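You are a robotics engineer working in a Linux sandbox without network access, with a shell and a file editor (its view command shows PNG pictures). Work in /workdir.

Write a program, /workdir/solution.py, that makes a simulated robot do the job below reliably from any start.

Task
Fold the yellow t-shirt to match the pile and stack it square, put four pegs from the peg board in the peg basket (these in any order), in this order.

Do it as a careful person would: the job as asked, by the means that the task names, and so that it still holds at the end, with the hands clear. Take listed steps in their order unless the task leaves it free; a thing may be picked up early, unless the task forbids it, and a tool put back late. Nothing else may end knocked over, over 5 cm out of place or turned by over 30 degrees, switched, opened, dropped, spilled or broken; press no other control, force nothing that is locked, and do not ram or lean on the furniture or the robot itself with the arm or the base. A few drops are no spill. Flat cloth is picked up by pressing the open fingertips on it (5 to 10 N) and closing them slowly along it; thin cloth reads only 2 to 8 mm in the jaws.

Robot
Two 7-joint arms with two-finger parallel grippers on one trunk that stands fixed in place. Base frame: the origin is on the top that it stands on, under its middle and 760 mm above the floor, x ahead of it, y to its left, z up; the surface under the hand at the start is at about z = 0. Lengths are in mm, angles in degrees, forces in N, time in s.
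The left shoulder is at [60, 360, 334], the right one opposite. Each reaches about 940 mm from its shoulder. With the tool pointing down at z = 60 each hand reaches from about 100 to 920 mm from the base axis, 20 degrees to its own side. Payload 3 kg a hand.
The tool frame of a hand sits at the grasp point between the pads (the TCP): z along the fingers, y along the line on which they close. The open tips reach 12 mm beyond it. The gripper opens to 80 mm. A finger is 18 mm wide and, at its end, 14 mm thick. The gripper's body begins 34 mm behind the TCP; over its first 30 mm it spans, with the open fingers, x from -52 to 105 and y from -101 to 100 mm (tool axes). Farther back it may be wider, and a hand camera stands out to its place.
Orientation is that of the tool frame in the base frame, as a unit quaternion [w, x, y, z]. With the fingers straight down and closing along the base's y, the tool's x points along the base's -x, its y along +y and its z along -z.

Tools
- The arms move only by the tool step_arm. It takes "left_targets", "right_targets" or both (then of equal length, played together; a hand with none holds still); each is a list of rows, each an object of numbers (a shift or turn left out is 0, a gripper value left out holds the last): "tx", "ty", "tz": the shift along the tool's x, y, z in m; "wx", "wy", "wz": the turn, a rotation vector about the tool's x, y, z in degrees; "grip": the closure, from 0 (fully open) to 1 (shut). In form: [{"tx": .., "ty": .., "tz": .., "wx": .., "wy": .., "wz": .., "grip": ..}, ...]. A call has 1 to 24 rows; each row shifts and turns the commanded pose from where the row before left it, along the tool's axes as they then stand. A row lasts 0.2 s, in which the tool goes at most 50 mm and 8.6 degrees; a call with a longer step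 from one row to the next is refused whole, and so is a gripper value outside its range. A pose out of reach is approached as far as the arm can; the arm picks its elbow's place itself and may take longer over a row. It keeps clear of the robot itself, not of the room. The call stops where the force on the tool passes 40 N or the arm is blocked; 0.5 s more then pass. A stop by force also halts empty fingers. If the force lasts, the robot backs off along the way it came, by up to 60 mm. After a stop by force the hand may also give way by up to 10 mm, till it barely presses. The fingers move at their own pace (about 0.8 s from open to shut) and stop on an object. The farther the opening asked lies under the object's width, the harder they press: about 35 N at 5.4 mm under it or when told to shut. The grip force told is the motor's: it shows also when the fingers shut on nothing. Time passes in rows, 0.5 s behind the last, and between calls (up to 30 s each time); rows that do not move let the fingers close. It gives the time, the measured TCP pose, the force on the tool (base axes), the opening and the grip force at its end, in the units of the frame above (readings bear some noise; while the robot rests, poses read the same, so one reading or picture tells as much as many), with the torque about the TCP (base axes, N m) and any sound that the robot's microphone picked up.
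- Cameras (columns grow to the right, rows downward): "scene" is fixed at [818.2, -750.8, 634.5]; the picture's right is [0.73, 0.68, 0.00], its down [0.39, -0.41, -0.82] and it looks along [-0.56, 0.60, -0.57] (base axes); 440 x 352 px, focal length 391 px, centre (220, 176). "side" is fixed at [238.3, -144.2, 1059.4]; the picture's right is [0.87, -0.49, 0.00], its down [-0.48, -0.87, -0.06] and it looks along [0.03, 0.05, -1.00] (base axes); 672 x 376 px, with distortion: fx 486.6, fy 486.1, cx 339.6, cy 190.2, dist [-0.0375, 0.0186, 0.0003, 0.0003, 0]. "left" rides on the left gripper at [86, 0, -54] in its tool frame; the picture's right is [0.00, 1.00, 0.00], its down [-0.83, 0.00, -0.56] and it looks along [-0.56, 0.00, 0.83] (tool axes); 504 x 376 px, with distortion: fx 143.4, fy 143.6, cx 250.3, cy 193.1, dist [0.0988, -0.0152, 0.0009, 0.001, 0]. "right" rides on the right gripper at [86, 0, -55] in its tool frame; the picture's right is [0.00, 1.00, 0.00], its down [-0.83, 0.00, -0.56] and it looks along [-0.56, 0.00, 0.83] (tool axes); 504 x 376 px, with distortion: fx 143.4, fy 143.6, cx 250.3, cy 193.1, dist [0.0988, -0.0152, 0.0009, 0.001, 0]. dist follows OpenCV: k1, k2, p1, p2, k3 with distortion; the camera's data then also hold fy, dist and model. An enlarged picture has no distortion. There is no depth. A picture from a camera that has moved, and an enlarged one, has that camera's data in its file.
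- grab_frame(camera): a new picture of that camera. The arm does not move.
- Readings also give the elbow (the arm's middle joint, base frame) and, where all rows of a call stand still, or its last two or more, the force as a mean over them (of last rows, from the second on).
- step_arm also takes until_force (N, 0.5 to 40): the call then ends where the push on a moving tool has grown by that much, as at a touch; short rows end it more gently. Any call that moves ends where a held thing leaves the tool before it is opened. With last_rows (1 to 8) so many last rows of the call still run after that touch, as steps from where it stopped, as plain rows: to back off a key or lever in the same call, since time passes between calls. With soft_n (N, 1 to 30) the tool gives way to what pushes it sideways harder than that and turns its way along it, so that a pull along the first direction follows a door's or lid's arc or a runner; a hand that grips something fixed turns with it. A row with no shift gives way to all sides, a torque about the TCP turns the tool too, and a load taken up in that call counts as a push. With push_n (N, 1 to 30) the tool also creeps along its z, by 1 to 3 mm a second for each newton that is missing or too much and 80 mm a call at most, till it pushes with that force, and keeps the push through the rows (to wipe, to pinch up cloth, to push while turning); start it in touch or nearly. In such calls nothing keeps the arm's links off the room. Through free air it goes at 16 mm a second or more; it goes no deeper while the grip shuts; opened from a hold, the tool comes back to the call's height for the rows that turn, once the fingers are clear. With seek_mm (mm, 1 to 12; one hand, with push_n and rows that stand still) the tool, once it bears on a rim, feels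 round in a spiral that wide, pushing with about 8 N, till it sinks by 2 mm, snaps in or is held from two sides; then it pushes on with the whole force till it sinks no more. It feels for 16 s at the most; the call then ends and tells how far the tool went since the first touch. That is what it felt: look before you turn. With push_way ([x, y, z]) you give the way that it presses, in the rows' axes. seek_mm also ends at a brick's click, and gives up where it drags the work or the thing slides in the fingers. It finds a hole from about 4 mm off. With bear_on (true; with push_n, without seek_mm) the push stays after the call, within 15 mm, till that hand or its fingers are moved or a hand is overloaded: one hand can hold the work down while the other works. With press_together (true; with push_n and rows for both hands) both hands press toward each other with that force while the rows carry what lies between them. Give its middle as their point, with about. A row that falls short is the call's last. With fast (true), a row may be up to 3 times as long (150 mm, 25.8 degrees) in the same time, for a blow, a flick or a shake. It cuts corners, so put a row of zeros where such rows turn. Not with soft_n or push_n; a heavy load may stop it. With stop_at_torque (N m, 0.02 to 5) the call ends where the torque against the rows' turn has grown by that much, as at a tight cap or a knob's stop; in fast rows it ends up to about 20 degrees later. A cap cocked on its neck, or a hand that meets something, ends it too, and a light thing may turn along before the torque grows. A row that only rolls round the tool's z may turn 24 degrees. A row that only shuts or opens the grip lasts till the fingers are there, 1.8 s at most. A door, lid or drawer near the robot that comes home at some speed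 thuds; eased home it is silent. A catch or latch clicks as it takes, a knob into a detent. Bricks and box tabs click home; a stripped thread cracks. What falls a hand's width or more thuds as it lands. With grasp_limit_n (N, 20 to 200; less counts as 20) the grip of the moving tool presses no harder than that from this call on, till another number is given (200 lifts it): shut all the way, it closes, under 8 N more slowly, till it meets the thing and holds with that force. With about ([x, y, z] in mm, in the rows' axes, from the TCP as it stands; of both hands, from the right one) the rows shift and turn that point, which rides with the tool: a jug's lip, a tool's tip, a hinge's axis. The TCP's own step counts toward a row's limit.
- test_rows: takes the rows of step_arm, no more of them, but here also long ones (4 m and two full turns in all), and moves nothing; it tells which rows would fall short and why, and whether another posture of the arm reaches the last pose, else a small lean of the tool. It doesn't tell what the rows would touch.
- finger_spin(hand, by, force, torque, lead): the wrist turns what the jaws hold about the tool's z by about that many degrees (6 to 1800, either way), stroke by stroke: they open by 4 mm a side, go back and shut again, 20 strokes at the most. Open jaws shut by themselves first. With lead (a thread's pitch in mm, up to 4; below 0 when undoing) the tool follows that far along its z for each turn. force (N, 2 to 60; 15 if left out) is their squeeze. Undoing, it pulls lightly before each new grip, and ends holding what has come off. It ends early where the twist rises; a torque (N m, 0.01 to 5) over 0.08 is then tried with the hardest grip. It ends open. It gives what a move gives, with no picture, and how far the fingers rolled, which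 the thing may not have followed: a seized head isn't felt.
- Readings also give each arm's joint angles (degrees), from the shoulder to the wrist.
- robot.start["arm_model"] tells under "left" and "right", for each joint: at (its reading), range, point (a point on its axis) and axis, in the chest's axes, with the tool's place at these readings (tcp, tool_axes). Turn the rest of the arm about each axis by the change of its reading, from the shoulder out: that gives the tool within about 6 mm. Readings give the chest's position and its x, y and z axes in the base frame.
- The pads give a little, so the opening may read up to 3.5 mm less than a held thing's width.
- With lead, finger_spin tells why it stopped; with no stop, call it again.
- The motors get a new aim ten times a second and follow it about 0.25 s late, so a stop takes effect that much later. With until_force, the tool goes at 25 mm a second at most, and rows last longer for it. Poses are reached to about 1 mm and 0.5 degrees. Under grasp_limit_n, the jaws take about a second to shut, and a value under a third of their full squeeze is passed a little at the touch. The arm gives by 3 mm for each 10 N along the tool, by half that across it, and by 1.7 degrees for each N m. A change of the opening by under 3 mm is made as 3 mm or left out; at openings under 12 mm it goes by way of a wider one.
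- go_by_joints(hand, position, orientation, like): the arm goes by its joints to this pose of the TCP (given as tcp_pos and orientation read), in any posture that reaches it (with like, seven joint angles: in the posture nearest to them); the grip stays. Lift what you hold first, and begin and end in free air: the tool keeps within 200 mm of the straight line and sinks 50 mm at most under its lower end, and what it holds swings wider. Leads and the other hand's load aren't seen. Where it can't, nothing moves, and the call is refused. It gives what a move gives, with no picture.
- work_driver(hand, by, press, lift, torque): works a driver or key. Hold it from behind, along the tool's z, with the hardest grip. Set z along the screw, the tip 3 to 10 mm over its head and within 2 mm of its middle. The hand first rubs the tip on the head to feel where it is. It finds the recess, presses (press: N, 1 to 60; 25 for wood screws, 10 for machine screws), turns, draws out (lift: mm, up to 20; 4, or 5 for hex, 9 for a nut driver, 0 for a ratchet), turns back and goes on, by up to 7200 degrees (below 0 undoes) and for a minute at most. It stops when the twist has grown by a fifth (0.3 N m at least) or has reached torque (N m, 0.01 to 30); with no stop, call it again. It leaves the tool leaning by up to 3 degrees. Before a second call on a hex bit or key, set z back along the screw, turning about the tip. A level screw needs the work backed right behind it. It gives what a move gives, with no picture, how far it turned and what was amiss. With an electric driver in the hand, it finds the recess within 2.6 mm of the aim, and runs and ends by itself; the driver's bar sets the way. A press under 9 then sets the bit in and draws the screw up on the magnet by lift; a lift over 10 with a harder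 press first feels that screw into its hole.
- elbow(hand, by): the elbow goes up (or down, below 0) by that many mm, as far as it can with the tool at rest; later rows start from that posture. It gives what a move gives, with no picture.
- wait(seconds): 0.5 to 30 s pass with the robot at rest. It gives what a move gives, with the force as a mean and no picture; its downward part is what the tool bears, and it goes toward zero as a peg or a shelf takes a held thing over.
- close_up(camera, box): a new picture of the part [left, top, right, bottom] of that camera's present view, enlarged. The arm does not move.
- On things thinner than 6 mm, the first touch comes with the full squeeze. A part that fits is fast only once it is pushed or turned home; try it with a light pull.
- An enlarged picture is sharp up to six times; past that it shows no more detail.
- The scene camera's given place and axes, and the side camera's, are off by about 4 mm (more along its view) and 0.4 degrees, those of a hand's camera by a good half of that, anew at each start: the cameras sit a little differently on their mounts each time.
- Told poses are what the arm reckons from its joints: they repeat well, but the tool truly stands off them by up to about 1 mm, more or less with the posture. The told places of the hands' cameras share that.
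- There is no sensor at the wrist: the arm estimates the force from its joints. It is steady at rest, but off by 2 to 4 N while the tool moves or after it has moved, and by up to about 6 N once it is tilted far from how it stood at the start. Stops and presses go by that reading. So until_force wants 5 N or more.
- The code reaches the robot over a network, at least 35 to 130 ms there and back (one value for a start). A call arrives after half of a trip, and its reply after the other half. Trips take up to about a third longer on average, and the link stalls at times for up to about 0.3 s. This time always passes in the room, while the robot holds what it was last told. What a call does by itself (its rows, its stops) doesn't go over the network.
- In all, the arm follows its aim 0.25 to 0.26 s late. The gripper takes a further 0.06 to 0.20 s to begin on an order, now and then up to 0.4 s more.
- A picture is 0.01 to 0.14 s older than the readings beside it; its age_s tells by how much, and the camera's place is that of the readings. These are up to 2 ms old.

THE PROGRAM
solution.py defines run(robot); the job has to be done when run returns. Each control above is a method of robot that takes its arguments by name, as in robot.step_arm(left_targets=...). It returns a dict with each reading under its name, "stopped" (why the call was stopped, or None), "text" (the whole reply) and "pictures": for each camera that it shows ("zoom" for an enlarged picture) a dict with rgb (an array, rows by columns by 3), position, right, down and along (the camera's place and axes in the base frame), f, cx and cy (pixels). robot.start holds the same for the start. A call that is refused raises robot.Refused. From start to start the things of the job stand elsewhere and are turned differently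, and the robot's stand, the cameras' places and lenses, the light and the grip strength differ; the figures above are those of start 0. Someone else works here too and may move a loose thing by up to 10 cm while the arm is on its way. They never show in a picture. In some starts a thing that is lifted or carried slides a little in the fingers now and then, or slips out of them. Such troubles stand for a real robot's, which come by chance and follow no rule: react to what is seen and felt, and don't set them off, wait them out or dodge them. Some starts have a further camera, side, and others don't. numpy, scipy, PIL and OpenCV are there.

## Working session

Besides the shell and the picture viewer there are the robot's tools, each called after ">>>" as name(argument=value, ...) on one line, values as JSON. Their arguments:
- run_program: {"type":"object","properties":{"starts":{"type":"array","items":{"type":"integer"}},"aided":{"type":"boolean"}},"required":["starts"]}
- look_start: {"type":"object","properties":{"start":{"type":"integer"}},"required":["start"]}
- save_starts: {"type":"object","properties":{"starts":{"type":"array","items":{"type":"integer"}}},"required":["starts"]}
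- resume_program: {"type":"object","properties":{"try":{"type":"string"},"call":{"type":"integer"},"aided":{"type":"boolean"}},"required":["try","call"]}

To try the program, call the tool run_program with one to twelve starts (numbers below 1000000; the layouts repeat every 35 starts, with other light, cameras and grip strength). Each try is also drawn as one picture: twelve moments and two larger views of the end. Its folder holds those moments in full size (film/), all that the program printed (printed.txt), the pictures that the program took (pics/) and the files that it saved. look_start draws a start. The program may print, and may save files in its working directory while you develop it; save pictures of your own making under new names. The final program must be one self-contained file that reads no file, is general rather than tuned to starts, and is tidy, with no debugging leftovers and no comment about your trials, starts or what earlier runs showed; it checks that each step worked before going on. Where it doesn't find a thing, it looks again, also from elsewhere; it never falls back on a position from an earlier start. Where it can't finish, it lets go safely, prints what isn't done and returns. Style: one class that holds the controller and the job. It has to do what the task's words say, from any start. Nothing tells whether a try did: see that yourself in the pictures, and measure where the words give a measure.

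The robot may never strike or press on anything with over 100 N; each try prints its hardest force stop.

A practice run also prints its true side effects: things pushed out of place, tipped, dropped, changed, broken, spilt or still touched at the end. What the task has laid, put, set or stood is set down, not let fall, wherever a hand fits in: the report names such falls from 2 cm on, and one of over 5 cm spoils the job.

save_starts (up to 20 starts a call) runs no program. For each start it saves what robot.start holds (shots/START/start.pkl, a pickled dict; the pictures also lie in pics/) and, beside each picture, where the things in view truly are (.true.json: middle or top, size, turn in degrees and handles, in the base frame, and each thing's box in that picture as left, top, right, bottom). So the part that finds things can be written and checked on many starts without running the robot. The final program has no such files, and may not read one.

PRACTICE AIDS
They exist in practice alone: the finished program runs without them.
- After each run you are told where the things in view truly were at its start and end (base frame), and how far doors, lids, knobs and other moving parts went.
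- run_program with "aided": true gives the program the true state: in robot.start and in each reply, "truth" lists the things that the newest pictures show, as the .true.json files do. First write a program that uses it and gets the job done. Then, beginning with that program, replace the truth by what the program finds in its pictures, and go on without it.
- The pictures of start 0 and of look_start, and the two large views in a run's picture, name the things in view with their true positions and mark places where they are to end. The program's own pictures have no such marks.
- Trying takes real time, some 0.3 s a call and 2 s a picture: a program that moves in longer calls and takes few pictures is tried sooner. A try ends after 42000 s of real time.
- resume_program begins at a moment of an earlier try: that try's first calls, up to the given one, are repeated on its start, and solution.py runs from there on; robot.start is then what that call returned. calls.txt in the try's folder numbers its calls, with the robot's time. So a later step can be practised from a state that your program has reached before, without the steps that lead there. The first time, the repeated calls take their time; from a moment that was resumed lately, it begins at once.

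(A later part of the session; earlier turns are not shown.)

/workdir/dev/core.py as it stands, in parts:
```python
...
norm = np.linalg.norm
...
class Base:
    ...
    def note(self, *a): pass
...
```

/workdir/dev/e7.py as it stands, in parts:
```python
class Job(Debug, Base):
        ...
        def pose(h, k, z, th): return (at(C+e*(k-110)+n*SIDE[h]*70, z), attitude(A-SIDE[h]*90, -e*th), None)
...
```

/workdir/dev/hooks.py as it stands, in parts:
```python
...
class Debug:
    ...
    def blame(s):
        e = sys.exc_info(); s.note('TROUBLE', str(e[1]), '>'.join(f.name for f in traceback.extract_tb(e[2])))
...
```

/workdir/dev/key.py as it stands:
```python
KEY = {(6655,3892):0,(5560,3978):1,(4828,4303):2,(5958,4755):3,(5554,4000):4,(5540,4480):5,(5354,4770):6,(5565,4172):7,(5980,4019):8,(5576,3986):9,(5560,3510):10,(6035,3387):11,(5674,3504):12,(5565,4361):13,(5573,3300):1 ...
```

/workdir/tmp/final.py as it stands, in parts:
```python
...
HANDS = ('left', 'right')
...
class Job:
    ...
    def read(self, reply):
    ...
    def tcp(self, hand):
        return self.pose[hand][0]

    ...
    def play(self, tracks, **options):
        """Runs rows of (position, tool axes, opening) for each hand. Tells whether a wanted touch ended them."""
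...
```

```bash
cd /workdir; diff src_024/c_cloth.py src_026/c_cloth.py | head -150; diff src_024/a_geo.py src_026/a_geo.py | head -40;  diff src_024/b_move.py src_026/b_move.py | head -40
```

```text
115c115
<         self.ends, self.last = [self.tcp(hand)[:2] for hand in HANDS], [step] + self.last[:1]
---
>         self.ends, self.last = [self.tcp(hand)[:2] for hand in HANDS], [step] + self.last[:4]
304c304,305
<         return self.toss(cloth) if spots is None or len(self.shunned) > 5 else self.spread(*spots, 'spread')
---
>         stuck = spots is None or len(self.shunned) > 5 or self.last == 5 * ['spread']
>         return self.toss(cloth) if stuck else self.spread(*spots, 'spread')
323c324
<                 true = true and self.last != ['lay', 'lay']
---
>                 true = true and self.last[:2] != ['lay', 'lay']
423c424
<         """Pinches folded cloth of about that length by the corners of its near end. Gives far end, axis, sides' lengths."""
---
>         """Pinches folded cloth of about that length by its near corners. Gives far end, axis and the sides' lengths."""
486,488c487,489
<             return dict({hand: dict(pos=at(pile + (near + ahead + run, SIDE[hand] * width / 2) @ axes(way), PILE_TOP + z),
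<                                     yaw=way - SIDE[hand] * 90, lean=-lean * along)
<                          for hand, run, z in zip(HANDS, hangs - heights, heights)}, **more)
---
>             spots = pile + np.c_[near + ahead + hangs - heights, (width / 2, -width / 2)] @ axes(way)
>             return dict({hand: dict(pos=at(spot, PILE_TOP + z), yaw=way - SIDE[hand] * 90, lean=-lean * along)
>                          for hand, spot, z in zip(HANDS, spots, heights)}, **more)
520c521
<         views = []
---
>         views, creases = [], []
524a526
>             creases.append(creasing(image, *views[-1][1:], (GRID - pile) @ heading(way) > 10))
539,540c541,543
<         self.note('stack', (middle - pile) @ axes(way).T, direction - way, size, 'edges', edges, 'out', sticking_out, 'red', area(cloth & red), off_middle)
<         return max(edges - 25, *(abs(size - PILE_SIZE) - 25), *(sticking_out - (18, 15)), off_middle - 22)
---
>         self.note('stack', (middle - pile) @ axes(way).T, direction - way, size, 'edges', edges, 'out', sticking_out, 'red', area(cloth & red), off_middle, 'creases', creases)
>         return max(edges - 25, *(abs(size - PILE_SIZE) - 25), *(sticking_out - (18, 15)), off_middle - 22,
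>                    10 * (np.mean(creases) - 1))
543,547c546,560
<         """Takes the stacked shirt off the pile by its top layer and lays it in the lane again."""
<         spot = pile + 50 * heading(way)
<         self.clear(left=dict(pos=at(spot, 200), yaw=way - 90, gap=36))
<         self.pinch(dict(left=(spot, way - 90)), 36, PILE_TOP + 40)
<         self.trail('left')
---
>         """Takes the shirt off the pile by its top layer, if it is seen there, and lays it in the lane again."""
>         for _ in range(4):
>             image, seen = flatten(self.overhead(pile, 480, 230, 230), PILE_TOP + 16)
>             cloth = find_cloth(*tones(image, seen)[2:])
>             spots = [] if cloth is None else GRID[grow(cloth, -30) & (norm(GRID - pile, axis=2) < 90)]
>             self.note('on pile', len(spots))
>             if not len(spots):
>                 return
>             spot = spots[norm(spots - pile - 50 * heading(way), axis=1).argmin()]
>             with contextlib.suppress(RuntimeError):
>                 self.clear(left=dict(pos=at(spot, 200), yaw=way - 90, gap=36))
>                 self.pinch(dict(left=(spot, way - 90)), 36, PILE_TOP + 40)
>                 self.trail('left')
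>             self.recover()
>         raise RuntimeError('the shirt does not come off the pile')
560a574
>         pile = None
562a577,578
>                 if pile:
>                     self.take_back(*pile)
574d589
<                 self.take_back(*pile)
34c34
< MARGINS = (4, 2, 0, None)
---
> MARGINS = (4, 3, 2, 1, 0, None)
139c139
<     r, g, b = np.moveaxis(cv2.GaussianBlur(balanced, (0, 0), 0.6), 2, 0)
---
>     r, _, b = np.moveaxis(cv2.GaussianBlur(balanced, (0, 0), 0.6), 2, 0)
221a222,232
> 
> 
> def creasing(image, yellow, red, zone):
>     """How sharply the shading changes in a zone of the shirt, away from its edges and print; 1 is a deep crease."""
>     cloth = find_cloth(yellow, red)
>     if cloth is None:
>         return 0
>     leaf = grow(cloth, -6) & grow(cloth & red, 30) & (image[..., 1] > image[..., 0])
>     plain = zone & grow(cloth, -14) & ~grow(cloth & red, 8) & ~grow(leaf, 10)
>     steepness = ndi.gaussian_gradient_magnitude(np.log(image[..., 1] + 4), 1.0)[plain]
>     return 10 * np.ptp(np.percentile(steepness, [50, 97])) if plain.any() else 0
```

```bash
cd /workdir; cat > tmp/t82.py <<'E'
import re,glob,numpy as np,pickle,sys
rows=[]
for f in sorted(glob.glob('runs/02[2-9]_start*/log.txt')):
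    L=open(f).read().split('\n'); JL=open(f.replace('log','joints')).read().split('\n'); k=-1
    for i,l in enumerate(L):
        if l.startswith('['): k+=1
        if l.startswith('[') and "'push_n'" in l:
            js,jb=([float(v) for v in re.findall(r'-?\d+\.\d+',JL[q].split(' ',1)[1])] for q in (k,k-1))
            stop=re.search(r'\((\w+) hand\): the force on the tool passed its limit at (\d+)',L[i+1]) or ('EASE' in L[i+1] and re.search(r'\((\w+) hand\): the force on the tool passed its limit at (\d+)',L[i+3]))
            for h,q,n in (('L',0,'left'),('R',7,'right')):
                m=re.search(r' %s (-?\d+) (-?\d+) (-?\d+) '%h,l)
                if m: rows.append((f[5:-8],n,[int(v) for v in m.groups()],jb[q:q+7],js[q:q+7],int(stop.group(2)) if stop and stop.group(1)==n else 0))
pickle.dump(rows,open('tmp/nips.pkl','wb'))
for run in '024','026':
    S=[r for r in rows if r[0][:3]==run]; print(run,len(S))
    for lo,hi in (0,150),(150,156),(156,160),(160,163),(163,166),(166,180):
        for a,b in (0,20),(20,40),(40,180):
            T=[r for r in S if lo<=r[4][3]<hi and a<=abs(r[4][4])<b]; print('  j4',lo,hi,'j5',a,b,len(T),sum(r[5]>0 for r in T),end=' |')
        print()
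for r in rows:
    if r[0][:3]in('026','024') and (r[5] or (r[4][3]>161 and abs(r[4][4])>40)): print(r[0],r[1][0],r[2],np.round(r[3]).astype(int).tolist(),np.round(r[4]).astype(int).tolist(),r[5])
E
python3 tmp/t82.py
```

```text
024 392
  j4 0 150 j5 0 20 109 1 |  j4 0 150 j5 20 40 98 0 |  j4 0 150 j5 40 180 36 0 |
  j4 150 156 j5 0 20 18 0 |  j4 150 156 j5 20 40 13 0 |  j4 150 156 j5 40 180 4 0 |
  j4 156 160 j5 0 20 6 0 |  j4 156 160 j5 20 40 9 0 |  j4 156 160 j5 40 180 18 0 |
  j4 160 163 j5 0 20 5 0 |  j4 160 163 j5 20 40 8 0 |  j4 160 163 j5 40 180 6 0 |
  j4 163 166 j5 0 20 25 0 |  j4 163 166 j5 20 40 4 0 |  j4 163 166 j5 40 180 6 0 |
  j4 166 180 j5 0 20 15 0 |  j4 166 180 j5 20 40 6 0 |  j4 166 180 j5 40 180 6 0 |
026 718
  j4 0 150 j5 0 20 185 0 |  j4 0 150 j5 20 40 169 1 |  j4 0 150 j5 40 180 76 0 |
  j4 150 156 j5 0 20 35 0 |  j4 150 156 j5 20 40 19 0 |  j4 150 156 j5 40 180 22 0 |
  j4 156 160 j5 0 20 21 0 |  j4 156 160 j5 20 40 10 0 |  j4 156 160 j5 40 180 32 0 |
  j4 160 163 j5 0 20 13 0 |  j4 160 163 j5 20 40 4 0 |  j4 160 163 j5 40 180 16 1 |
  j4 163 166 j5 0 20 39 1 |  j4 163 166 j5 20 40 5 0 |  j4 163 166 j5 40 180 22 4 |
  j4 166 180 j5 0 20 26 0 |  j4 166 180 j5 20 40 15 0 |  j4 166 180 j5 40 180 9 4 |
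024_start41 r [325, -237, 15] [19, 15, -6, 164, -67, 4, -14] [22, 18, -9, 162, -74, 2, -8] 0
024_start42 r [265, -220, 17] [55, 12, -18, 168, -40, 18, -10] [55, 13, -20, 168, -42, 17, -9] 0
024_start42 r [268, -200, 16] [41, 12, -6, 167, -46, 15, -7] [42, 14, -8, 166, -49, 13, -4] 0
024_start44 r [547, -121, 15] [26, 32, 0, 127, -1, 21, -118] [26, 33, 0, 126, -1, 20, -118] 40
024_start46 r [261, -217, 18] [21, 12, 11, 167, -51, 22, 1] [21, 13, 10, 166, -53, 21, 2] 0
024_start47 r [286, -233, 18] [58, 13, -27, 168, -44, 16, -16] [59, 14, -28, 167, -46, 14, -14] 0
024_start50 l [242, 96, 16] [44, 17, 1, 163, -44, 0, 7] [47, 18, -2, 163, -45, -2, 8] 0
024_start50 r [287, -188, 18] [-94, -19, 152, 166, 57, 5, -97] [-97, -20, 155, 165, 59, 4, -99] 0
024_start50 r [206, -72, 17] [48, 16, 4, 163, -43, 2, 7] [52, 18, 0, 162, -45, 0, 9] 0
024_start54 l [240, 135, 16] [13, 17, 24, 163, -71, 12, 6] [14, 19, 22, 162, -76, 12, 10] 0
024_start54 r [281, -169, 16] [40, 15, -10, 167, -46, 0, -13] [45, 17, -14, 166, -48, -2, -11] 0
024_start56 l [305, 176, 17] [42, 15, -11, 164, -44, 7, -23] [43, 16, -12, 163, -45, 6, -22] 0
024_start56 l [271, 163, 17] [41, 14, -8, 167, -46, 2, -8] [42, 16, -9, 166, -47, 1, -7] 0
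024_start61 l [276, 195, 16] [14, 13, 16, 164, -68, 20, -6] [15, 15, 15, 163, -71, 19, -3] 0
024_start61 l [197, 103, 17] [55, 12, 0, 166, -39, 8, -9] [59, 15, -5, 165, -43, 6, -5] 0
024_start74 l [237, 209, 17] [25, 13, 21, 165, -62, 35, -1] [25, 14, 20, 165, -65, 35, 2] 0
024_start74 r [284, -152, 15] [44, 14, -6, 164, -38, 8, -15] [46, 16, -9, 163, -40, 6, -13] 0
026_start112 r [250, -216, 18] [30, 11, 6, 167, -48, 24, -1] [30, 12, 5, 167, -50, 23, 0] 0
026_start112 r [256, -213, 18] [-4, 15, 36, 165, -62, 30, 5] [-4, 16, 35, 165, -63, 30, 7] 0
026_start112 r [301, -212, 17] [-14, 17, 29, 164, -65, 12, 32] [-12, 19, 27, 163, -69, 12, 35] 0
026_start112 r [279, -184, 17] [-8, 18, 33, 163, -72, 16, 10] [-7, 19, 31, 162, -75, 17, 12] 0
026_start112 r [261, -195, 18] [26, 12, 8, 166, -52, 18, -2] [26, 13, 7, 166, -54, 17, 0] 0
026_start113 l [239, 154, 16] [10, 16, 28, 164, -68, 18, 4] [10, 17, 27, 163, -71, 18, 7] 0
026_start113 r [184, -136, 16] [6, 18, 41, 166, -57, 21, 25] [8, 19, 38, 165, -61, 21, 28] 57
026_start113 l [239, 156, 16] [9, 16, 29, 164, -65, 19, 2] [10, 17, 28, 163, -69, 19, 5] 0
026_start113 r [184, -137, 16] [6, 18, 41, 166, -57, 22, 25] [8, 19, 39, 165, -60, 22, 27] 0
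026_start114 r [279, -133, 16] [47, 15, -6, 162, -44, 8, -23] [48, 17, -8, 162, -46, 7, -21] 0
026_start114 l [172, 119, 19] [42, 13, 21, 165, 60, 19, 13] [41, 14, 22, 165, 62, 18, 12] 0
026_start114 l [189, 119, 22] [41, 12, 14, 167, -39, 15, 5] [41, 13, 13, 166, -41, 14, 6] 0
026_start114 l [261, 169, 16] [42, 13, -6, 167, -49, 8, -5] [43, 15, -8, 166, -51, 7, -3] 0
026_start115 l [321, 215, 15] [12, 15, 7, 163, -61, 11, -10] [14, 17, 5, 162, -64, 10, -7] 0
026_start115 r [193, -91, 15] [50, 16, -1, 164, -62, 0, 31] [55, 19, -7, 162, -68, -2, 36] 0
026_start115 l [236, 190, 17] [50, 11, -5, 167, -47, 23, -5] [50, 12, -6, 167, -50, 21, -3] 52
026_start115 l [226, 117, 17] [53, 13, -4, 167, -37, 6, -13] [57, 16, -8, 166, -40, 4, -10] 0
026_start115 l [238, 193, 17] [24, 12, 19, 166, -56, 27, 0] [24, 14, 18, 165, -59, 26, 1] 0
026_start115 l [214, 118, 17] [52, 12, 0, 166, -41, 10, -6] [54, 15, -3, 165, -44, 8, -3] 0
026_start115 l [276, 161, 14] [18, 17, 8, 163, -71, 3, 5] [20, 19, 5, 161, -77, 2, 11] 0
026_start115 l [222, 117, 18] [46, 13, 2, 166, -44, 8, -6] [48, 15, -1, 165, -48, 7, -3] 0
026_start115 r [552, 33, 13] [9, 48, 30, 105, -38, 38, -116] [10, 49, 30, 104, -38, 37, -116] 40
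026_start115 l [317, 187, 16] [60, 16, -22, 166, -5, 5, -47] [58, 17, -20, 165, -4, 3, -47] 52
026_start115 l [227, 117, 17] [49, 13, -1, 166, -43, 7, -10] [53, 16, -6, 165, -47, 5, -6] 0
026_start115 l [262, 193, 16] [-5, 16, 33, 165, -60, 21, 12] [-4, 17, 32, 164, -63, 21, 15] 0
026_start115 l [216, 116, 17] [50, 13, 0, 166, -43, 8, -6] [53, 15, -4, 165, -48, 6, -2] 0
026_start116 r [280, -220, 16] [16, 12, 13, 165, -59, 22, -4] [17, 14, 11, 165, -63, 21, -1] 46
026_start116 r [278, -201, 16] [4, 14, 23, 165, -61, 18, 3] [5, 16, 21, 164, -66, 18, 7] 0
026_start117 r [299, -268, 17] [63, 14, -37, 168, -41, 15, -19] [63, 16, -37, 168, -41, 14, -19] 0
026_start117 r [297, -216, 16] [48, 14, -21, 167, -48, 7, -17] [49, 15, -22, 166, -50, 6, -16] 0
026_start117 r [257, -226, 17] [-4, 15, 37, 165, -62, 34, 5] [-4, 17, 36, 164, -65, 34, 6] 0
026_start118 r [290, -198, 15] [-11, 17, 33, 163, -72, 17, 6] [-10, 19, 31, 162, -77, 18, 10] 0
026_start118 r [187, -131, 16] [-58, -20, 133, 164, 68, 26, -21] [-59, -22, 135, 164, 72, 26, -24] 0
026_start118 r [186, -132, 16] [-58, -21, 133, 164, 68, 27, -21] [-59, -22, 134, 164, 71, 27, -23] 0
026_start119 r [309, -253, 17] [-13, 15, 30, 164, -72, 24, -2] [-13, 16, 28, 163, -76, 24, 0] 63
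026_start119 r [317, -226, 15] [-7, 16, 20, 162, -75, 11, -4] [-6, 18, 18, 161, -80, 11, 0] 0
026_start121 r [256, -215, 18] [15, 12, 20, 166, -57, 26, 1] [16, 13, 18, 166, -60, 26, 4] 61
026_start121 r [264, -215, 17] [-7, 16, 38, 165, -66, 31, 5] [-7, 17, 37, 164, -69, 31, 7] 49
026_start122 r [263, -128, 16] [32, 17, 2, 163, -60, 0, 2] [36, 19, -2, 162, -64, -1, 5] 0
026_start122 l [264, 155, 15] [28, 16, 4, 164, -66, 4, 7] [30, 18, 0, 162, -72, 3, 12] 0
026_start122 r [278, -141, 15] [33, 17, -1, 164, -56, -1, -7] [38, 19, -7, 162, -60, -3, -3] 0
026_start122 l [209, 147, 15] [2, 17, 37, 167, -42, 15, 43] [5, 19, 33, 167, -46, 13, 45] 64
026_start122 l [208, 148, 15] [3, 17, 36, 168, -43, 14, 43] [5, 18, 32, 167, -46, 12, 45] 56
026_start122 l [206, 149, 15] [2, 18, 37, 168, -42, 15, 42] [4, 19, 34, 167, -44, 14, 44] 48
```

```bash
cd /workdir; for s in 119 121 115 116; do echo == $s; grep -n -B2 -A12 -m1 "passed its limit" runs/026_start$s/log.txt | cut -c1-170 | sed -n '1,3p;5,12p'; done; head -5 runs/026_start119/calls.txt; awk '$0 ~ /( 4[7-9]\.| 5[0-2]\.)/' runs/026_start119/calls.txt | cut -c1-120 | head; echo; awk '$0 ~ /( 9[4-9]\.)/' runs/026_start121/calls.txt | cut -c1-120| head -5; cat dev/v26.py
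```

```text
== 119
38-[ 427| 50.0] pinch 5 L 310 29 21 (-1 0 1) F -2 -1 -2 w29.8 g0 j22/10 R 308 -251 22 (1 -0 0) F 1 0 -2 w30.4 g0 j15/29
39-[ 445| 51.8] nip {'push_n': 7} 5 L 310 29 15 (-1 0 6) F -3 -0 2 w29.6 g0 j23/9 R 309 -253 17 (-0 1 5) F 1 -0 0 w30.2 g0 j16/28
40:       stopped in row 5 (right hand): the force on the tool passed its limit at 63 N (the readings are from after the stop); the commanded pose is now the measured one
42-    TROUBLE the cloth is not caught open_out>shake>lay_by_hem>hoist>pinch
43-[ 456| 52.8] recover 1 L 311 28 15 (-0 0 0) F -2 -1 3 w35.3 g0 j23/9 R 309 -252 16 (0 -0 0) F 0 0 2 w35.3 g0 j16/28
44-[ 464| 56.2] clear 8 L 340 -74 559 (-0 -1 1) F -1 -1 -2 w39.7 g0 j5/37 R 401 -399 339 (-1 -1 1) F -0 -1 1 w39.5 g0 j-37/5
45-    pair [304.0, -266.0] [298.0, 44.0] unlike 0.14 nan {'hem': [289.0, -110.7], 'way': 8.0, 'length': 353.9, 'width': 316.0, 'skew': 50, 'misfit': 4.0}
46-    pair [304.0, -266.0] [626.0, -270.0] unlike 0.28 nan {'hem': [462.1, -268.0], 'way': 96.6, 'length': 316.1, 'width': 344.0, 'skew': 38, 'misfit': 4.3}
47-    pair [304.0, -266.0] [582.0, -296.0] unlike 0.42 nan {'hem': [461.8, -269.0], 'way': 96.2, 'length': 316.1, 'width': 344.0, 'skew': 36, 'misfit': 4.3}
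48-    look [] red 0.0 leaf 0.0 hem {'corners': [[304.0, -266.0], [298.0, 44.0]], 'way': 1.11, 'hung': False}
49-    keep 05_sleeves
== 121
69-[ 773| 96.5] pinch 5 L 255 82 21 (-0 -0 1) F -1 -1 1 w30.5 g0 j18/20 R 255 -212 22 (0 1 0) F 1 -1 -1 w29.7 g0 j12/19
70-[ 793| 98.6] nip {'push_n': 7} 5 L 256 82 16 (-1 -1 5) F -2 -1 2 w29.7 g0 j19/18 R 256 -215 18 (-1 2 4) F -1 -2 1 w29.7 g0 j13/18
71:       stopped in row 5 (right hand): the force on the tool passed its limit at 61 N (the readings are from after the stop); the commanded pose is now the measured one
73-    TROUBLE the cloth is not caught open_out>shake>lay_by_hem>hoist>pinch
74-[ 804| 99.6] recover 1 L 256 82 16 (0 0 -0) F -3 -1 1 w35.6 g0 j19/18 R 256 -214 17 (-0 -0 1) F 0 -1 0 w35.6 g0 j13/18
75-[ 815|103.0] clear 8 L 342 -76 560 (-2 -0 0) F -2 -1 -0 w39.5 g0 j6/38 R 401 -400 339 (-1 0 1) F 1 -0 -1 w39.5 g0 j-38/-11
76-    pair [242.0, -218.0] [242.0, 88.0] unlike 0.11 nan {'hem': [240.0, -62.6], 'way': 2.3, 'length': 412.0, 'width': 328.0, 'skew': 16, 'misfit': 3.8}
77-    look [] red 0.0 leaf 0.0 hem {'corners': [[242.0, -218.0], [242.0, 88.0]], 'way': 0.0, 'hung': False}
78-    keep 07_sleeves
79-[ 817|105.3] pinch 6 L 606 119 142 (-2 -2 -2) F -2 -1 -1 w35.6 g0 j24/18 R 596 -254 140 (-0 0 0) F -0 -0 -1 w35.6 g0 j17/-3
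80-[ 831|107.5] pinch 4 L 605 116 22 (-1 1 0) F -1 -1 1 w35.6 g0 j39/13 R 595 -253 22 (1 0 0) F 0 -1 -0 w35.6 g0 j33/-3
== 115
90-[1203|145.2] pinch 5 L 236 188 22 (-0 -0 -0) F 0 1 0 w30.6 g0 j11/-4 R 201 -99 22 (0 -0 0) F 2 1 -0 w29.8 g1 j15/10
91-[1225|147.3] nip {'push_n': 7} 5 L 236 190 17 (-0 -2 5) F -0 1 0 w30.2 g0 j12/-5 R 201 -98 16 (-0 -1 6) F 1 1 2 w29.8 g0 j17/11
92:       stopped in row 5 (left hand): the force on the tool passed its limit at 52 N (the readings are from after the stop); the commanded pose is now the measured one 
94-    TROUBLE the cloth is not caught open_out>shake>lay_by_hem>hoist>pinch
95-[1237|148.2] recover 1 L 236 190 16 (0 0 1) F 0 1 3 w36.2 g0 j12/-6 R 201 -98 16 (0 -0 0) F 0 1 3 w35.7 g0 j17/10
96-[1247|151.4] clear 8 L 342 21 559 (-2 -1 1) F 1 2 -0 w40.2 g0 j-10/0 R 402 -398 339 (-2 -2 1) F 1 0 -1 w39.8 g0 j-50/-41
97-    pair [194.0, -108.0] [230.0, 200.0] unlike 0.09 nan {'hem': [201.4, 58.8], 'way': -9.2, 'length': 394.0, 'width': 313.0, 'skew': 10, 'misfit': 2.5}
98-    look [] red 0.0 leaf 0.0 hem {'corners': [[194.0, -108.0], [230.0, 200.0]], 'way': -6.7, 'hung': False}
99-    keep 08_sleeves
100-[1249|153.3] pinch 6 L 548 185 140 (-1 1 0) F 0 0 -0 w36.2 g0 j14/-18 R 462 -171 140 (0 0 -0) F 0 0 -1 w35.8 g0 j5/-50
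101-[1250|155.0] pinch 2 L 548 184 72 (-1 1 -0) F -2 0 -1 w36.2 g0 j23/-16 R 462 -171 72 (1 1 -0) F 2 1 -1 w35.8 g0 j18/-35
== 116
102-    EASE ['left', 'right']
103-[1197|155.7] nip 2 L 272 74 15 (0 0 2) F 0 -1 3 w30.4 g0 j18/-5 R 279 -220 16 (0 -0 2) F 0 -2 11 w30.0 g0 j13/10
104:       stopped in row 1 (right hand): the force on the tool passed its limit at 46 N (the readings are from after the stop); the commanded pose is now the measured on
106-    TROUBLE the cloth is not caught open_out>shake>lay_by_hem>hoist>pinch
107-[1210|157.5] recover 1 L 272 74 16 (0 0 -0) F 0 -0 0 w36.6 g0 j18/-5 R 279 -220 17 (0 -0 -1) F 1 -2 1 w36.0 g0 j13/11
108-[1217|160.8] clear 8 L 340 -89 559 (-0 -0 1) F -0 0 0 w40.6 g0 j7/7 R 401 -400 338 (-1 0 2) F -0 -1 1 w39.9 g0 j-38/-11
109-    pair [260.0, 84.0] [272.0, -232.0] unlike 0.09 nan {'hem': [261.9, -71.9], 'way': 0.05, 'length': 352.4, 'width': 328.0, 'skew': -4, 'misfit': 1.91}
110-    look [] red 1300.0 leaf 0.0 hem {'corners': [[260.0, 84.0], [272.0, -232.0]], 'way': 362.2, 'hung': False}
111-    keep 09_sleeves
112-[1220|163.7] pinch 6 L 587 116 141 (0 -1 -1) F -0 -0 -0 w36.6 g0 j21/-11 R 607 -282 140 (0 0 -0) F -0 -0 -0 w36.0 g0 j17/-4
113-[1221|165.0] pinch 2 L 588 115 72 (0 0 0) F 1 -0 0 w36.6 g0 j29/-8 R 607 -282 72 (0 -0 0) F 2 -0 0 w36.0 g0 j26/-4
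1 1.9 s step_arm
2 2.0 s close_up
3 2.9 s step_arm
4 3.0 s close_up
5 5.4 s step_arm
24 48.4 s step_arm
25 50.0 s step_arm
26 51.8 s step_arm
27 52.8 s step_arm

43 94.9 s step_arm
44 96.5 s step_arm
45 98.6 s step_arm
46 99.6 s step_arm
def variant(st): return {}
def main(j):
    j.portrait=lambda *a: None; j.zoom=lambda *a: None
    if not DRY and round(j.robot.start['left_tcp_pos'][0]*10)%3==0:
        shake=j.shake; done=[]
        def once(cloth,hem,true):
            if j.last[:1]==['spread'] and not done and not true:
                done.append(1); j.note('FORCED toss'); j.keep('toss'); return j.toss(cloth)
            return shake(cloth,hem,true)
        j.shake=once
    j.run()
```

```bash
cd /workdir; cat > dev/v27.py <<'E'
def variant(st): return {}
def main(j):
    H=list(HANDS); home={h:j.pose[h] for h in H}; out={}
    j.note('lean',j.lean,'yaw',j.yaw)
    def still(n,**o): j.play({h:[(*j.pose[h],None)]*n for h in H},**o)
    def off(): j.play({h:[(j.tcp(h)+(0,0,1.5),j.pose[h][1],None)]*2 for h in H})
    def dz(d,n,hold=0,**o): return j.play({h:[(home[h][0]+(0,0,d*min((k+1)/n,1)),home[h][1],None) for k in range(n+hold)] for h in H},**o)
    V=dict(base=lambda:(still(5,push_n=7),off()), five=lambda:(still(5,push_n=5),off()), soft=lambda:(still(5,push_n=7,soft_n=3),off()),
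           pos5=lambda:dz(-5,2,5), pos7=lambda:dz(-7,2,5), short=lambda:(still(2,push_n=7),off()))
    for rep in range(3):
        for name,f in V.items():
            j.note('VARIANT',name)
            try: f(); r='ok'
            except RuntimeError as e: r=str(e).split('limit at')[-1][:6]
            out.setdefault(name,[]).append((r,[round(j.tcp(h)[2],1) for h in H],[round(j.reading[h+'_ft_force'][2],1) for h in H]))
            try: j.play({h:[(*home[h],None)]*2 for h in H})
            except RuntimeError as e: j.blame()
    for k,v in out.items(): print(k,v)
E
python3 build.py dev dev/v27.py
```

```text
1517 lines
```

>>> resume_program(try="026_start119", call=25)

```text
start 119: the program ran to its end; ended at 110 s after 46 calls; force stops 4, the hardest at 63 N; side effects: child tee is still touched; picture: runs/027_start119/film.png
truly, at the start (base frame, mm): yellow t-shirt middle [378.0, -75.0, 30.0], its own corners (two of the hem, then the upper outer ends) [[362.0, -113.0, 1.0], [359.0, -61.0, 1.0], [358.0, 37.0, 1.0], [437.0, -116.0, 1.0]], the middle of its top edge [364.0, -57.0, 46.0], 20% lying open; peg middle [417.0, -448.0, 18.0], turned -68.0 degrees; peg basket top [534.0, -418.0, 5.0], turned 95.0 degrees; peg middle [276.0, -417.0, 18.0], turned 95.0 degrees; peg middle [321.0, -409.0, 18.0], turned 102.0 degrees; peg middle [367.0, -401.0, 18.0], turned 97.0 degrees; peg board middle [344.0, -405.0, 5.0], turned 100.0 degrees; peg basket middle [534.0, -418.0, 25.0], turned 95.0 degrees
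truly, at the end (base frame, mm): yellow t-shirt middle [499.0, -109.0, 9.0], its own corners (two of the hem, then the upper outer ends) [[296.0, -263.0, 4.0], [290.0, 42.0, 7.0], [598.0, 120.0, 12.0], [560.0, -277.0, 1.0]], the middle of its top edge [584.0, -101.0, 2.0], 77% lying open; peg middle [417.0, -448.0, 18.0], turned -68.0 degrees; peg basket top [534.0, -418.0, 5.0], turned 95.0 degrees; peg middle [276.0, -417.0, 18.0], turned 95.0 degrees; peg middle [321.0, -409.0, 18.0], turned 102.0 degrees; peg middle [367.0, -401.0, 18.0], turned 97.0 degrees; peg board middle [344.0, -405.0, 5.0], turned 100.0 degrees; folded blue t-shirt middle [401.0, 284.0, 41.0], turned 84.0 degrees; linen board middle [401.0, 286.0, 5.0], turned 83.0 degrees; folded white t-shirt middle [400.0, 294.0, 20.0], turned 83.0 degrees; peg basket middle [534.0, -418.0, 25.0], turned 95.0 degrees
base [(' 63 N ', [np.float64(14.6), np.float64(16.9)], [2.1, 0.1]), (' 55 N ', [np.float64(14.8), np.float64(16.3)], [0.6, 2.1]), (' 55 N ', [np.float64(14.6), np.float64(16.7)], [0.7, 1.3])]
five [('ok', [np.float64(14.5), np.float64(16.5)], [3.6, 3.1]), ('ok', [np.float64(15.4), np.float64(17.4)], [-0.1, -1.5]), ('ok', [np.float64(14.9), np.float64(16.5)], [0.5, 8.8])]
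soft [('ok', [np.float64(14.5), np.float64(16.7)], [1.6, 2.0]), ('ok', [np.float64(15.6), np.float64(17.3)], [-1.3, -1.0]), ('ok', [np.float64(14.2), np.float64(16.5)], [3.4, 3.3])]
pos5 [('ok', [np.float64(16.1), np.float64(17.5)], [-0.6, -0.9]), ('ok', [np.float64(15.9), np.float64(17.5)], [-1.4, -1.7]), ('ok', [np.float64(16.7), np.float64(17.7)], [-2.3, -1.5])]
pos7 [('ok', [np.float64(14.8), np.float64(16.6)], [-0.6, 2.6]), ('ok', [np.float64(15.1), np.float64(16.6)], [-1.6, 2.5]), (' 51 N ', [np.float64(15.5), np.float64(16.8)], [-0.9, 0.9])]
short [('ok', [np.float64(14.8), np.float64(17.6)], [-0.5, -1.4]), ('ok', [np.float64(16.0), np.float64(17.6)], [-3.0, -1.0]), ('ok', [np.float64(16.3), np.float64(18.2)], [-1.2, -2.1])]
```

```bash
cd /workdir; grep lean runs/027_start119/log.txt | head -2; cat > dev/v27.py <<'E'
def variant(st): return {}
def main(j):
    H=list(HANDS); home={h:j.pose[h] for h in H}; out={}
    print('lean',{h:round(norm(j.lean[h])) for h in H},'yaw',{h:round(j.yaw[h]) for h in H})
    def still(n,**o): j.play({h:[(*j.pose[h],None)]*n for h in H},**o)
    def off(): j.play({h:[(j.tcp(h)+(0,0,1.5),j.pose[h][1],None)]*2 for h in H})
    V=dict(base=lambda:(still(5,push_n=7),off()), five=lambda:(still(5,push_n=5),off()), soft=lambda:(still(5,push_n=7,soft_n=3),off()),
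           soft8=lambda:(still(8,push_n=7,soft_n=3),off()), five8=lambda:(still(8,push_n=5),off()), both=lambda:(still(5,push_n=5,soft_n=3),off()))
    for rep in range(3):
        for name,f in V.items():
            j.note('VARIANT',name)
            try: f(); r='ok'
            except RuntimeError as e: r=str(e).split('limit at')[-1][:6]
            out.setdefault(name,[]).append('%s z %.1f %.1f F %.0f %.0f'%(r,*[j.tcp(h)[2] for h in H],*[j.reading[h+'_ft_force'][2] for h in H]))
            try: j.play({h:[(*home[h],None)]*2 for h in H})
            except RuntimeError as e: j.blame()
    for k,v in out.items(): print(k,v)
E
python3 build.py dev dev/v27.py; grep -E " (14[3-8]|15[2-6])\.[0-9] s" runs/026_start115/calls.txt | head -4;  grep -E " (15[0-6])\.[0-9] s" runs/026_start116/calls.txt; sed -n 99,103p runs/026_start116/log.txt | cut -c1-150
```

```text
    lean {'left': [0.41, -0.08], 'right': [0.3, -15.9]} yaw {'left': -89.8, 'right': 89.8}
1516 lines
53 143.6 s step_arm
54 145.2 s step_arm
55 147.3 s step_arm
56 148.2 s step_arm
65 151.2 s go_by_joints
66 153.1 s step_arm
67 154.7 s step_arm
68 155.7 s step_arm
[1172|151.2] pinch joints right R 359 -218 140 (1 0 0) F 2 -2 1 w30.0 g0 j-10/15
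[1176|153.1] pinch 5 L 272 72 21 (-1 1 1) F 2 -0 0 w30.4 g0 j17/-4 R 279 -217 22 (0 -0 -0) F 1 -3 1 w30.0 g0 j12/12
[1189|154.7] nip {'push_n': 7} 5 L 272 74 15 (0 -1 6) F 1 -1 6 w30.4 g0 j18/-5 R 280 -220 16 (-0 3 6) F -0 -4 19 w29.4 g0 j13/11
    EASE ['left', 'right']
[1197|155.7] nip 2 L 272 74 15 (0 0 2) F 0 -1 3 w30.4 g0 j18/-5 R 279 -220 16 (0 -0 2) F 0 -2 11 w30.0 g0 j13/10
```

>>> resume_program(try="026_start121", call=44)

```text
start 121: the program ran to its end; ended at 165 s after 49 calls; force stops 8, the hardest at 72 N; side effects: child tee is still touched; picture: runs/028_start121/film.png
truly, at the start (base frame, mm): yellow t-shirt middle [386.0, -47.0, 30.0], its own corners (two of the hem, then the upper outer ends) [[315.0, -55.0, 2.0], [370.0, -49.0, 1.0], [422.0, -149.0, 1.0], [326.0, 28.0, 1.0]], the middle of its top edge [473.0, -74.0, 4.0], 20% lying open; peg middle [249.0, -383.0, 18.0], turned -41.0 degrees; peg basket top [526.0, -424.0, 5.0], turned 81.0 degrees; peg middle [313.0, -368.0, 18.0], turned 97.0 degrees; peg middle [419.0, -392.0, 18.0], turned 79.0 degrees; peg middle [358.0, -364.0, 18.0], turned 92.0 degrees; peg board middle [335.0, -366.0, 5.0], turned 95.0 degrees; peg basket middle [526.0, -424.0, 25.0], turned 81.0 degrees
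truly, at the end (base frame, mm): yellow t-shirt middle [468.0, -68.0, 4.0], its own corners (two of the hem, then the upper outer ends) [[242.0, -233.0, 2.0], [241.0, 88.0, 5.0], [597.0, 62.0, 17.0], [599.0, -231.0, 21.0]], the middle of its top edge [656.0, -65.0, -13.0], 92% lying open; peg middle [249.0, -383.0, 18.0], turned -41.0 degrees; peg basket top [526.0, -424.0, 5.0], turned 81.0 degrees; peg middle [313.0, -368.0, 18.0], turned 97.0 degrees; peg middle [419.0, -392.0, 18.0], turned 79.0 degrees; peg middle [358.0, -364.0, 18.0], turned 92.0 degrees; peg board middle [335.0, -366.0, 5.0], turned 95.0 degrees; folded blue t-shirt middle [364.0, 274.0, 41.0], turned 78.0 degrees; linen board middle [364.0, 277.0, 5.0], turned 78.0 degrees; folded white t-shirt middle [364.0, 284.0, 20.0], turned 77.0 degrees; peg basket middle [526.0, -424.0, 25.0], turned 81.0 degrees
lean {'left': 8, 'right': 22} yaw {'left': -90, 'right': 90}
base [' 72 N  z 15.6 17.5 F 2 0', ' 56 N  z 15.7 16.4 F 1 5', ' 59 N  z 15.7 16.8 F 4 2']
five ['ok z 15.6 16.6 F 1 3', 'ok z 15.9 16.3 F 1 8', 'ok z 15.3 16.6 F 5 3']
soft [' 53 N  z 15.7 16.7 F 1 5', ' 63 N  z 16.2 16.5 F 2 4', ' 57 N  z 15.5 17.7 F 2 2']
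soft8 ['ok z 15.4 16.7 F 4 3', 'ok z 15.2 16.4 F 7 14', 'ok z 15.6 17.3 F 2 0']
five8 ['ok z 15.8 16.8 F 1 1', 'ok z 16.0 16.8 F 3 2', ' 52 N  z 15.2 16.4 F 4 4']
both ['ok z 17.3 16.6 F 0 4', 'ok z 16.8 17.1 F -0 0', ' 52 N  z 15.7 17.1 F 1 2']
```

```bash
cd /workdir; diff -rq src src_026; grep -v "^    VARIANT" runs/028_start121/log.txt | cut -c1-170 | head -40
```

```text
    variant None {}
[ 504| 98.7] still {'push_n': 7} 5 L 256 82 16 (-0 -1 5) F -2 -2 2 w29.4 g0 j19/18 R 256 -214 18 (-0 2 4) F 0 -1 0 w29.7 g0 j13/18
       stopped in row 5 (right hand): the force on the tool passed its limit at 72 N (the readings are from after the stop); the commanded pose is now the measured one []
[ 510| 99.8] main 2 L 255 82 20 (0 -0 1) F -2 -1 -1 w29.4 g0 j18/19 R 256 -212 20 (-0 -0 2) F 1 -2 -1 w29.7 g0 j12/19
[ 519|101.4] still {'push_n': 5} 5 L 255 82 15 (-0 -1 5) F -4 1 5 w29.4 g0 j19/18 R 256 -214 16 (0 2 4) F 0 -1 6 w29.7 g0 j13/18
[ 525|102.4] off 2 L 255 82 16 (0 0 1) F -4 -0 1 w29.4 g0 j19/18 R 256 -214 17 (0 0 1) F 1 -2 3 w29.7 g0 j13/18
[ 531|103.5] main 2 L 255 82 21 (0 -0 -0) F -2 -0 1 w29.4 g0 j18/20 R 255 -213 21 (0 1 1) F 1 -1 -1 w29.7 g0 j12/19
[ 544|105.6] still {'push_n': 7, 'soft_n': 3} 5 L 255 82 16 (-1 -1 6) F -3 -1 1 w29.4 g0 j19/18 R 255 -215 17 (-0 2 4) F 1 -1 5 w29.4 g0 j13/17
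       stopped in row 5 (right hand): the force on the tool passed its limit at 53 N (the readings are from after the stop); the commanded pose is now the measured one []
[ 550|106.7] main 2 L 255 82 20 (0 -0 1) F -2 0 0 w29.4 g0 j18/19 R 255 -212 21 (0 0 1) F -0 -2 -1 w29.7 g0 j12/19
[ 563|108.9] still {'push_n': 7, 'soft_n': 3} 8 L 255 82 15 (-0 -0 5) F -4 1 10 w29.1 g0 j19/17 R 255 -215 16 (-0 2 4) F 0 0 15 w29.7 g0 j13/17
[ 570|110.0] off 2 L 255 82 15 (0 -0 1) F -2 -1 4 w29.4 g0 j19/18 R 255 -214 17 (-0 -0 1) F 1 -1 3 w29.7 g0 j13/18
[ 577|111.1] main 2 L 255 82 19 (0 -1 2) F -2 -1 -2 w29.4 g0 j18/19 R 255 -213 21 (0 1 0) F 1 -1 -0 w29.7 g0 j12/19
[ 589|113.3] still {'push_n': 5} 8 L 255 82 15 (-0 0 4) F -2 -0 4 w29.4 g0 j19/18 R 256 -214 17 (-1 2 5) F 2 -0 6 w29.7 g0 j13/17
[ 594|114.4] off 2 L 255 82 16 (0 0 1) F -1 -1 1 w29.4 g0 j19/18 R 255 -215 17 (0 1 1) F 1 1 1 w29.7 g0 j13/18
[ 600|115.5] main 2 L 255 82 21 (0 -1 0) F -2 0 1 w29.4 g0 j18/20 R 255 -212 21 (0 -0 1) F 2 -1 -1 w29.7 g0 j12/19
[ 610|117.1] still {'push_n': 5, 'soft_n': 3} 5 L 255 82 16 (-0 -0 5) F -2 -2 2 w29.4 g0 j19/19 R 256 -214 16 (-0 2 5) F 0 -0 10 w29.4 g0 j13/18
[ 616|118.2] off 2 L 255 82 17 (0 0 0) F -2 -2 0 w29.4 g0 j19/19 R 255 -214 17 (0 0 1) F 0 -2 4 w29.7 g0 j13/18
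[ 621|119.2] main 2 L 255 82 22 (-0 -1 -1) F -1 -3 1 w29.4 g0 j18/20 R 255 -212 21 (0 0 0) F 2 -0 -2 w29.7 g0 j12/19
[ 631|120.9] still {'push_n': 7} 5 L 255 82 16 (0 -0 6) F -2 -0 4 w29.4 g0 j19/18 R 256 -214 16 (-1 2 5) F 2 -1 2 w29.7 g0 j13/18
[ 636|121.6] off 2 L 255 82 16 (-0 0 1) F -2 -1 1 w29.4 g0 j19/18 R 256 -214 16 (-0 -0 2) F 1 -2 5 w29.4 g0 j13/18
       stopped in row 1 (right hand): the force on the tool passed its limit at 56 N (the readings are from after the stop); the commanded pose is now the measured one []
[ 641|122.7] main 2 L 255 81 20 (0 0 1) F -2 -1 -1 w29.4 g0 j18/20 R 255 -213 21 (0 1 0) F 2 -2 -2 w29.7 g0 j12/19
[ 650|124.3] still {'push_n': 5} 5 L 256 82 16 (-1 -0 5) F -3 -0 4 w29.4 g0 j19/18 R 256 -215 17 (-0 2 4) F 1 -2 2 w29.7 g0 j13/18
[ 657|125.4] off 2 L 256 82 16 (-0 -0 1) F -4 -1 1 w29.4 g0 j19/18 R 256 -214 16 (0 -0 2) F 0 -2 8 w29.7 g0 j13/17
[ 663|126.4] main 2 L 254 82 21 (1 -1 -0) F -2 0 -1 w29.4 g0 j18/20 R 255 -213 21 (1 1 0) F 2 -1 -1 w29.7 g0 j12/19
[ 675|128.3] still {'push_n': 7, 'soft_n': 3} 5 L 255 83 16 (-0 -1 5) F -2 -0 2 w29.4 g0 j19/17 R 255 -215 16 (-0 2 5) F 1 -1 4 w29.7 g0 j13/17
       stopped in row 5 (right hand): the force on the tool passed its limit at 63 N (the readings are from after the stop); the commanded pose is now the measured one []
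[ 680|129.3] main 2 L 256 81 19 (-0 0 2) F -2 -1 -0 w29.4 g0 j18/19 R 256 -212 21 (-0 -0 0) F 1 -2 -0 w29.7 g0 j12/19
[ 693|131.6] still {'push_n': 7, 'soft_n': 3} 8 L 256 82 16 (-0 -1 4) F -2 -2 4 w29.4 g0 j19/18 R 256 -214 17 (-0 2 5) F 1 -0 5 w29.7 g0 j13/18
[ 700|132.7] off 2 L 255 82 15 (0 -0 2) F -2 -1 7 w29.7 g0 j19/18 R 255 -215 16 (0 1 2) F 0 2 14 w29.7 g0 j13/17
[ 706|133.7] main 2 L 255 81 20 (0 0 1) F -3 -1 0 w29.4 g0 j18/19 R 256 -213 21 (-1 1 1) F 0 -2 -1 w29.7 g0 j12/19
[ 719|136.0] still {'push_n': 5} 8 L 255 82 16 (-0 -1 5) F -2 -0 4 w29.4 g0 j19/18 R 256 -215 16 (0 2 5) F 0 -2 19 w29.7 g0 j13/17
[ 725|137.1] off 2 L 255 83 16 (0 -0 1) F -2 0 3 w29.4 g0 j19/18 R 256 -215 17 (-0 0 1) F 1 -1 2 w29.7 g0 j13/18
[ 730|138.1] main 2 L 254 82 21 (1 -0 -0) F -2 0 0 w29.4 g0 j18/19 R 255 -212 22 (0 0 -0) F 1 -2 -1 w29.7 g0 j12/19
[ 738|139.7] still {'push_n': 5, 'soft_n': 3} 5 L 255 82 15 (-0 0 6) F -3 -1 4 w29.4 g0 j19/18 R 255 -214 17 (0 2 4) F 1 -0 2 w29.7 g0 j13/18
[ 747|141.3] off 2 L 255 81 17 (-0 0 0) F -2 0 -0 w29.4 g0 j19/18 R 255 -214 17 (-0 -0 2) F 1 -2 0 w29.7 g0 j13/18
[ 752|142.4] main 2 L 255 81 21 (0 0 0) F -1 1 -0 w29.4 g0 j18/19 R 256 -212 22 (-0 0 0) F 1 -2 -1 w29.7 g0 j12/18
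[ 763|144.2] still {'push_n': 7} 5 L 256 82 16 (-1 -1 5) F -3 0 4 w29.4 g0 j19/17 R 255 -214 17 (0 2 5) F 1 -1 2 w29.7 g0 j13/17
       stopped in row 5 (left hand): the force on the tool passed its limit at 59 N (the readings are from after the stop); the commanded pose is now the measured one []
```

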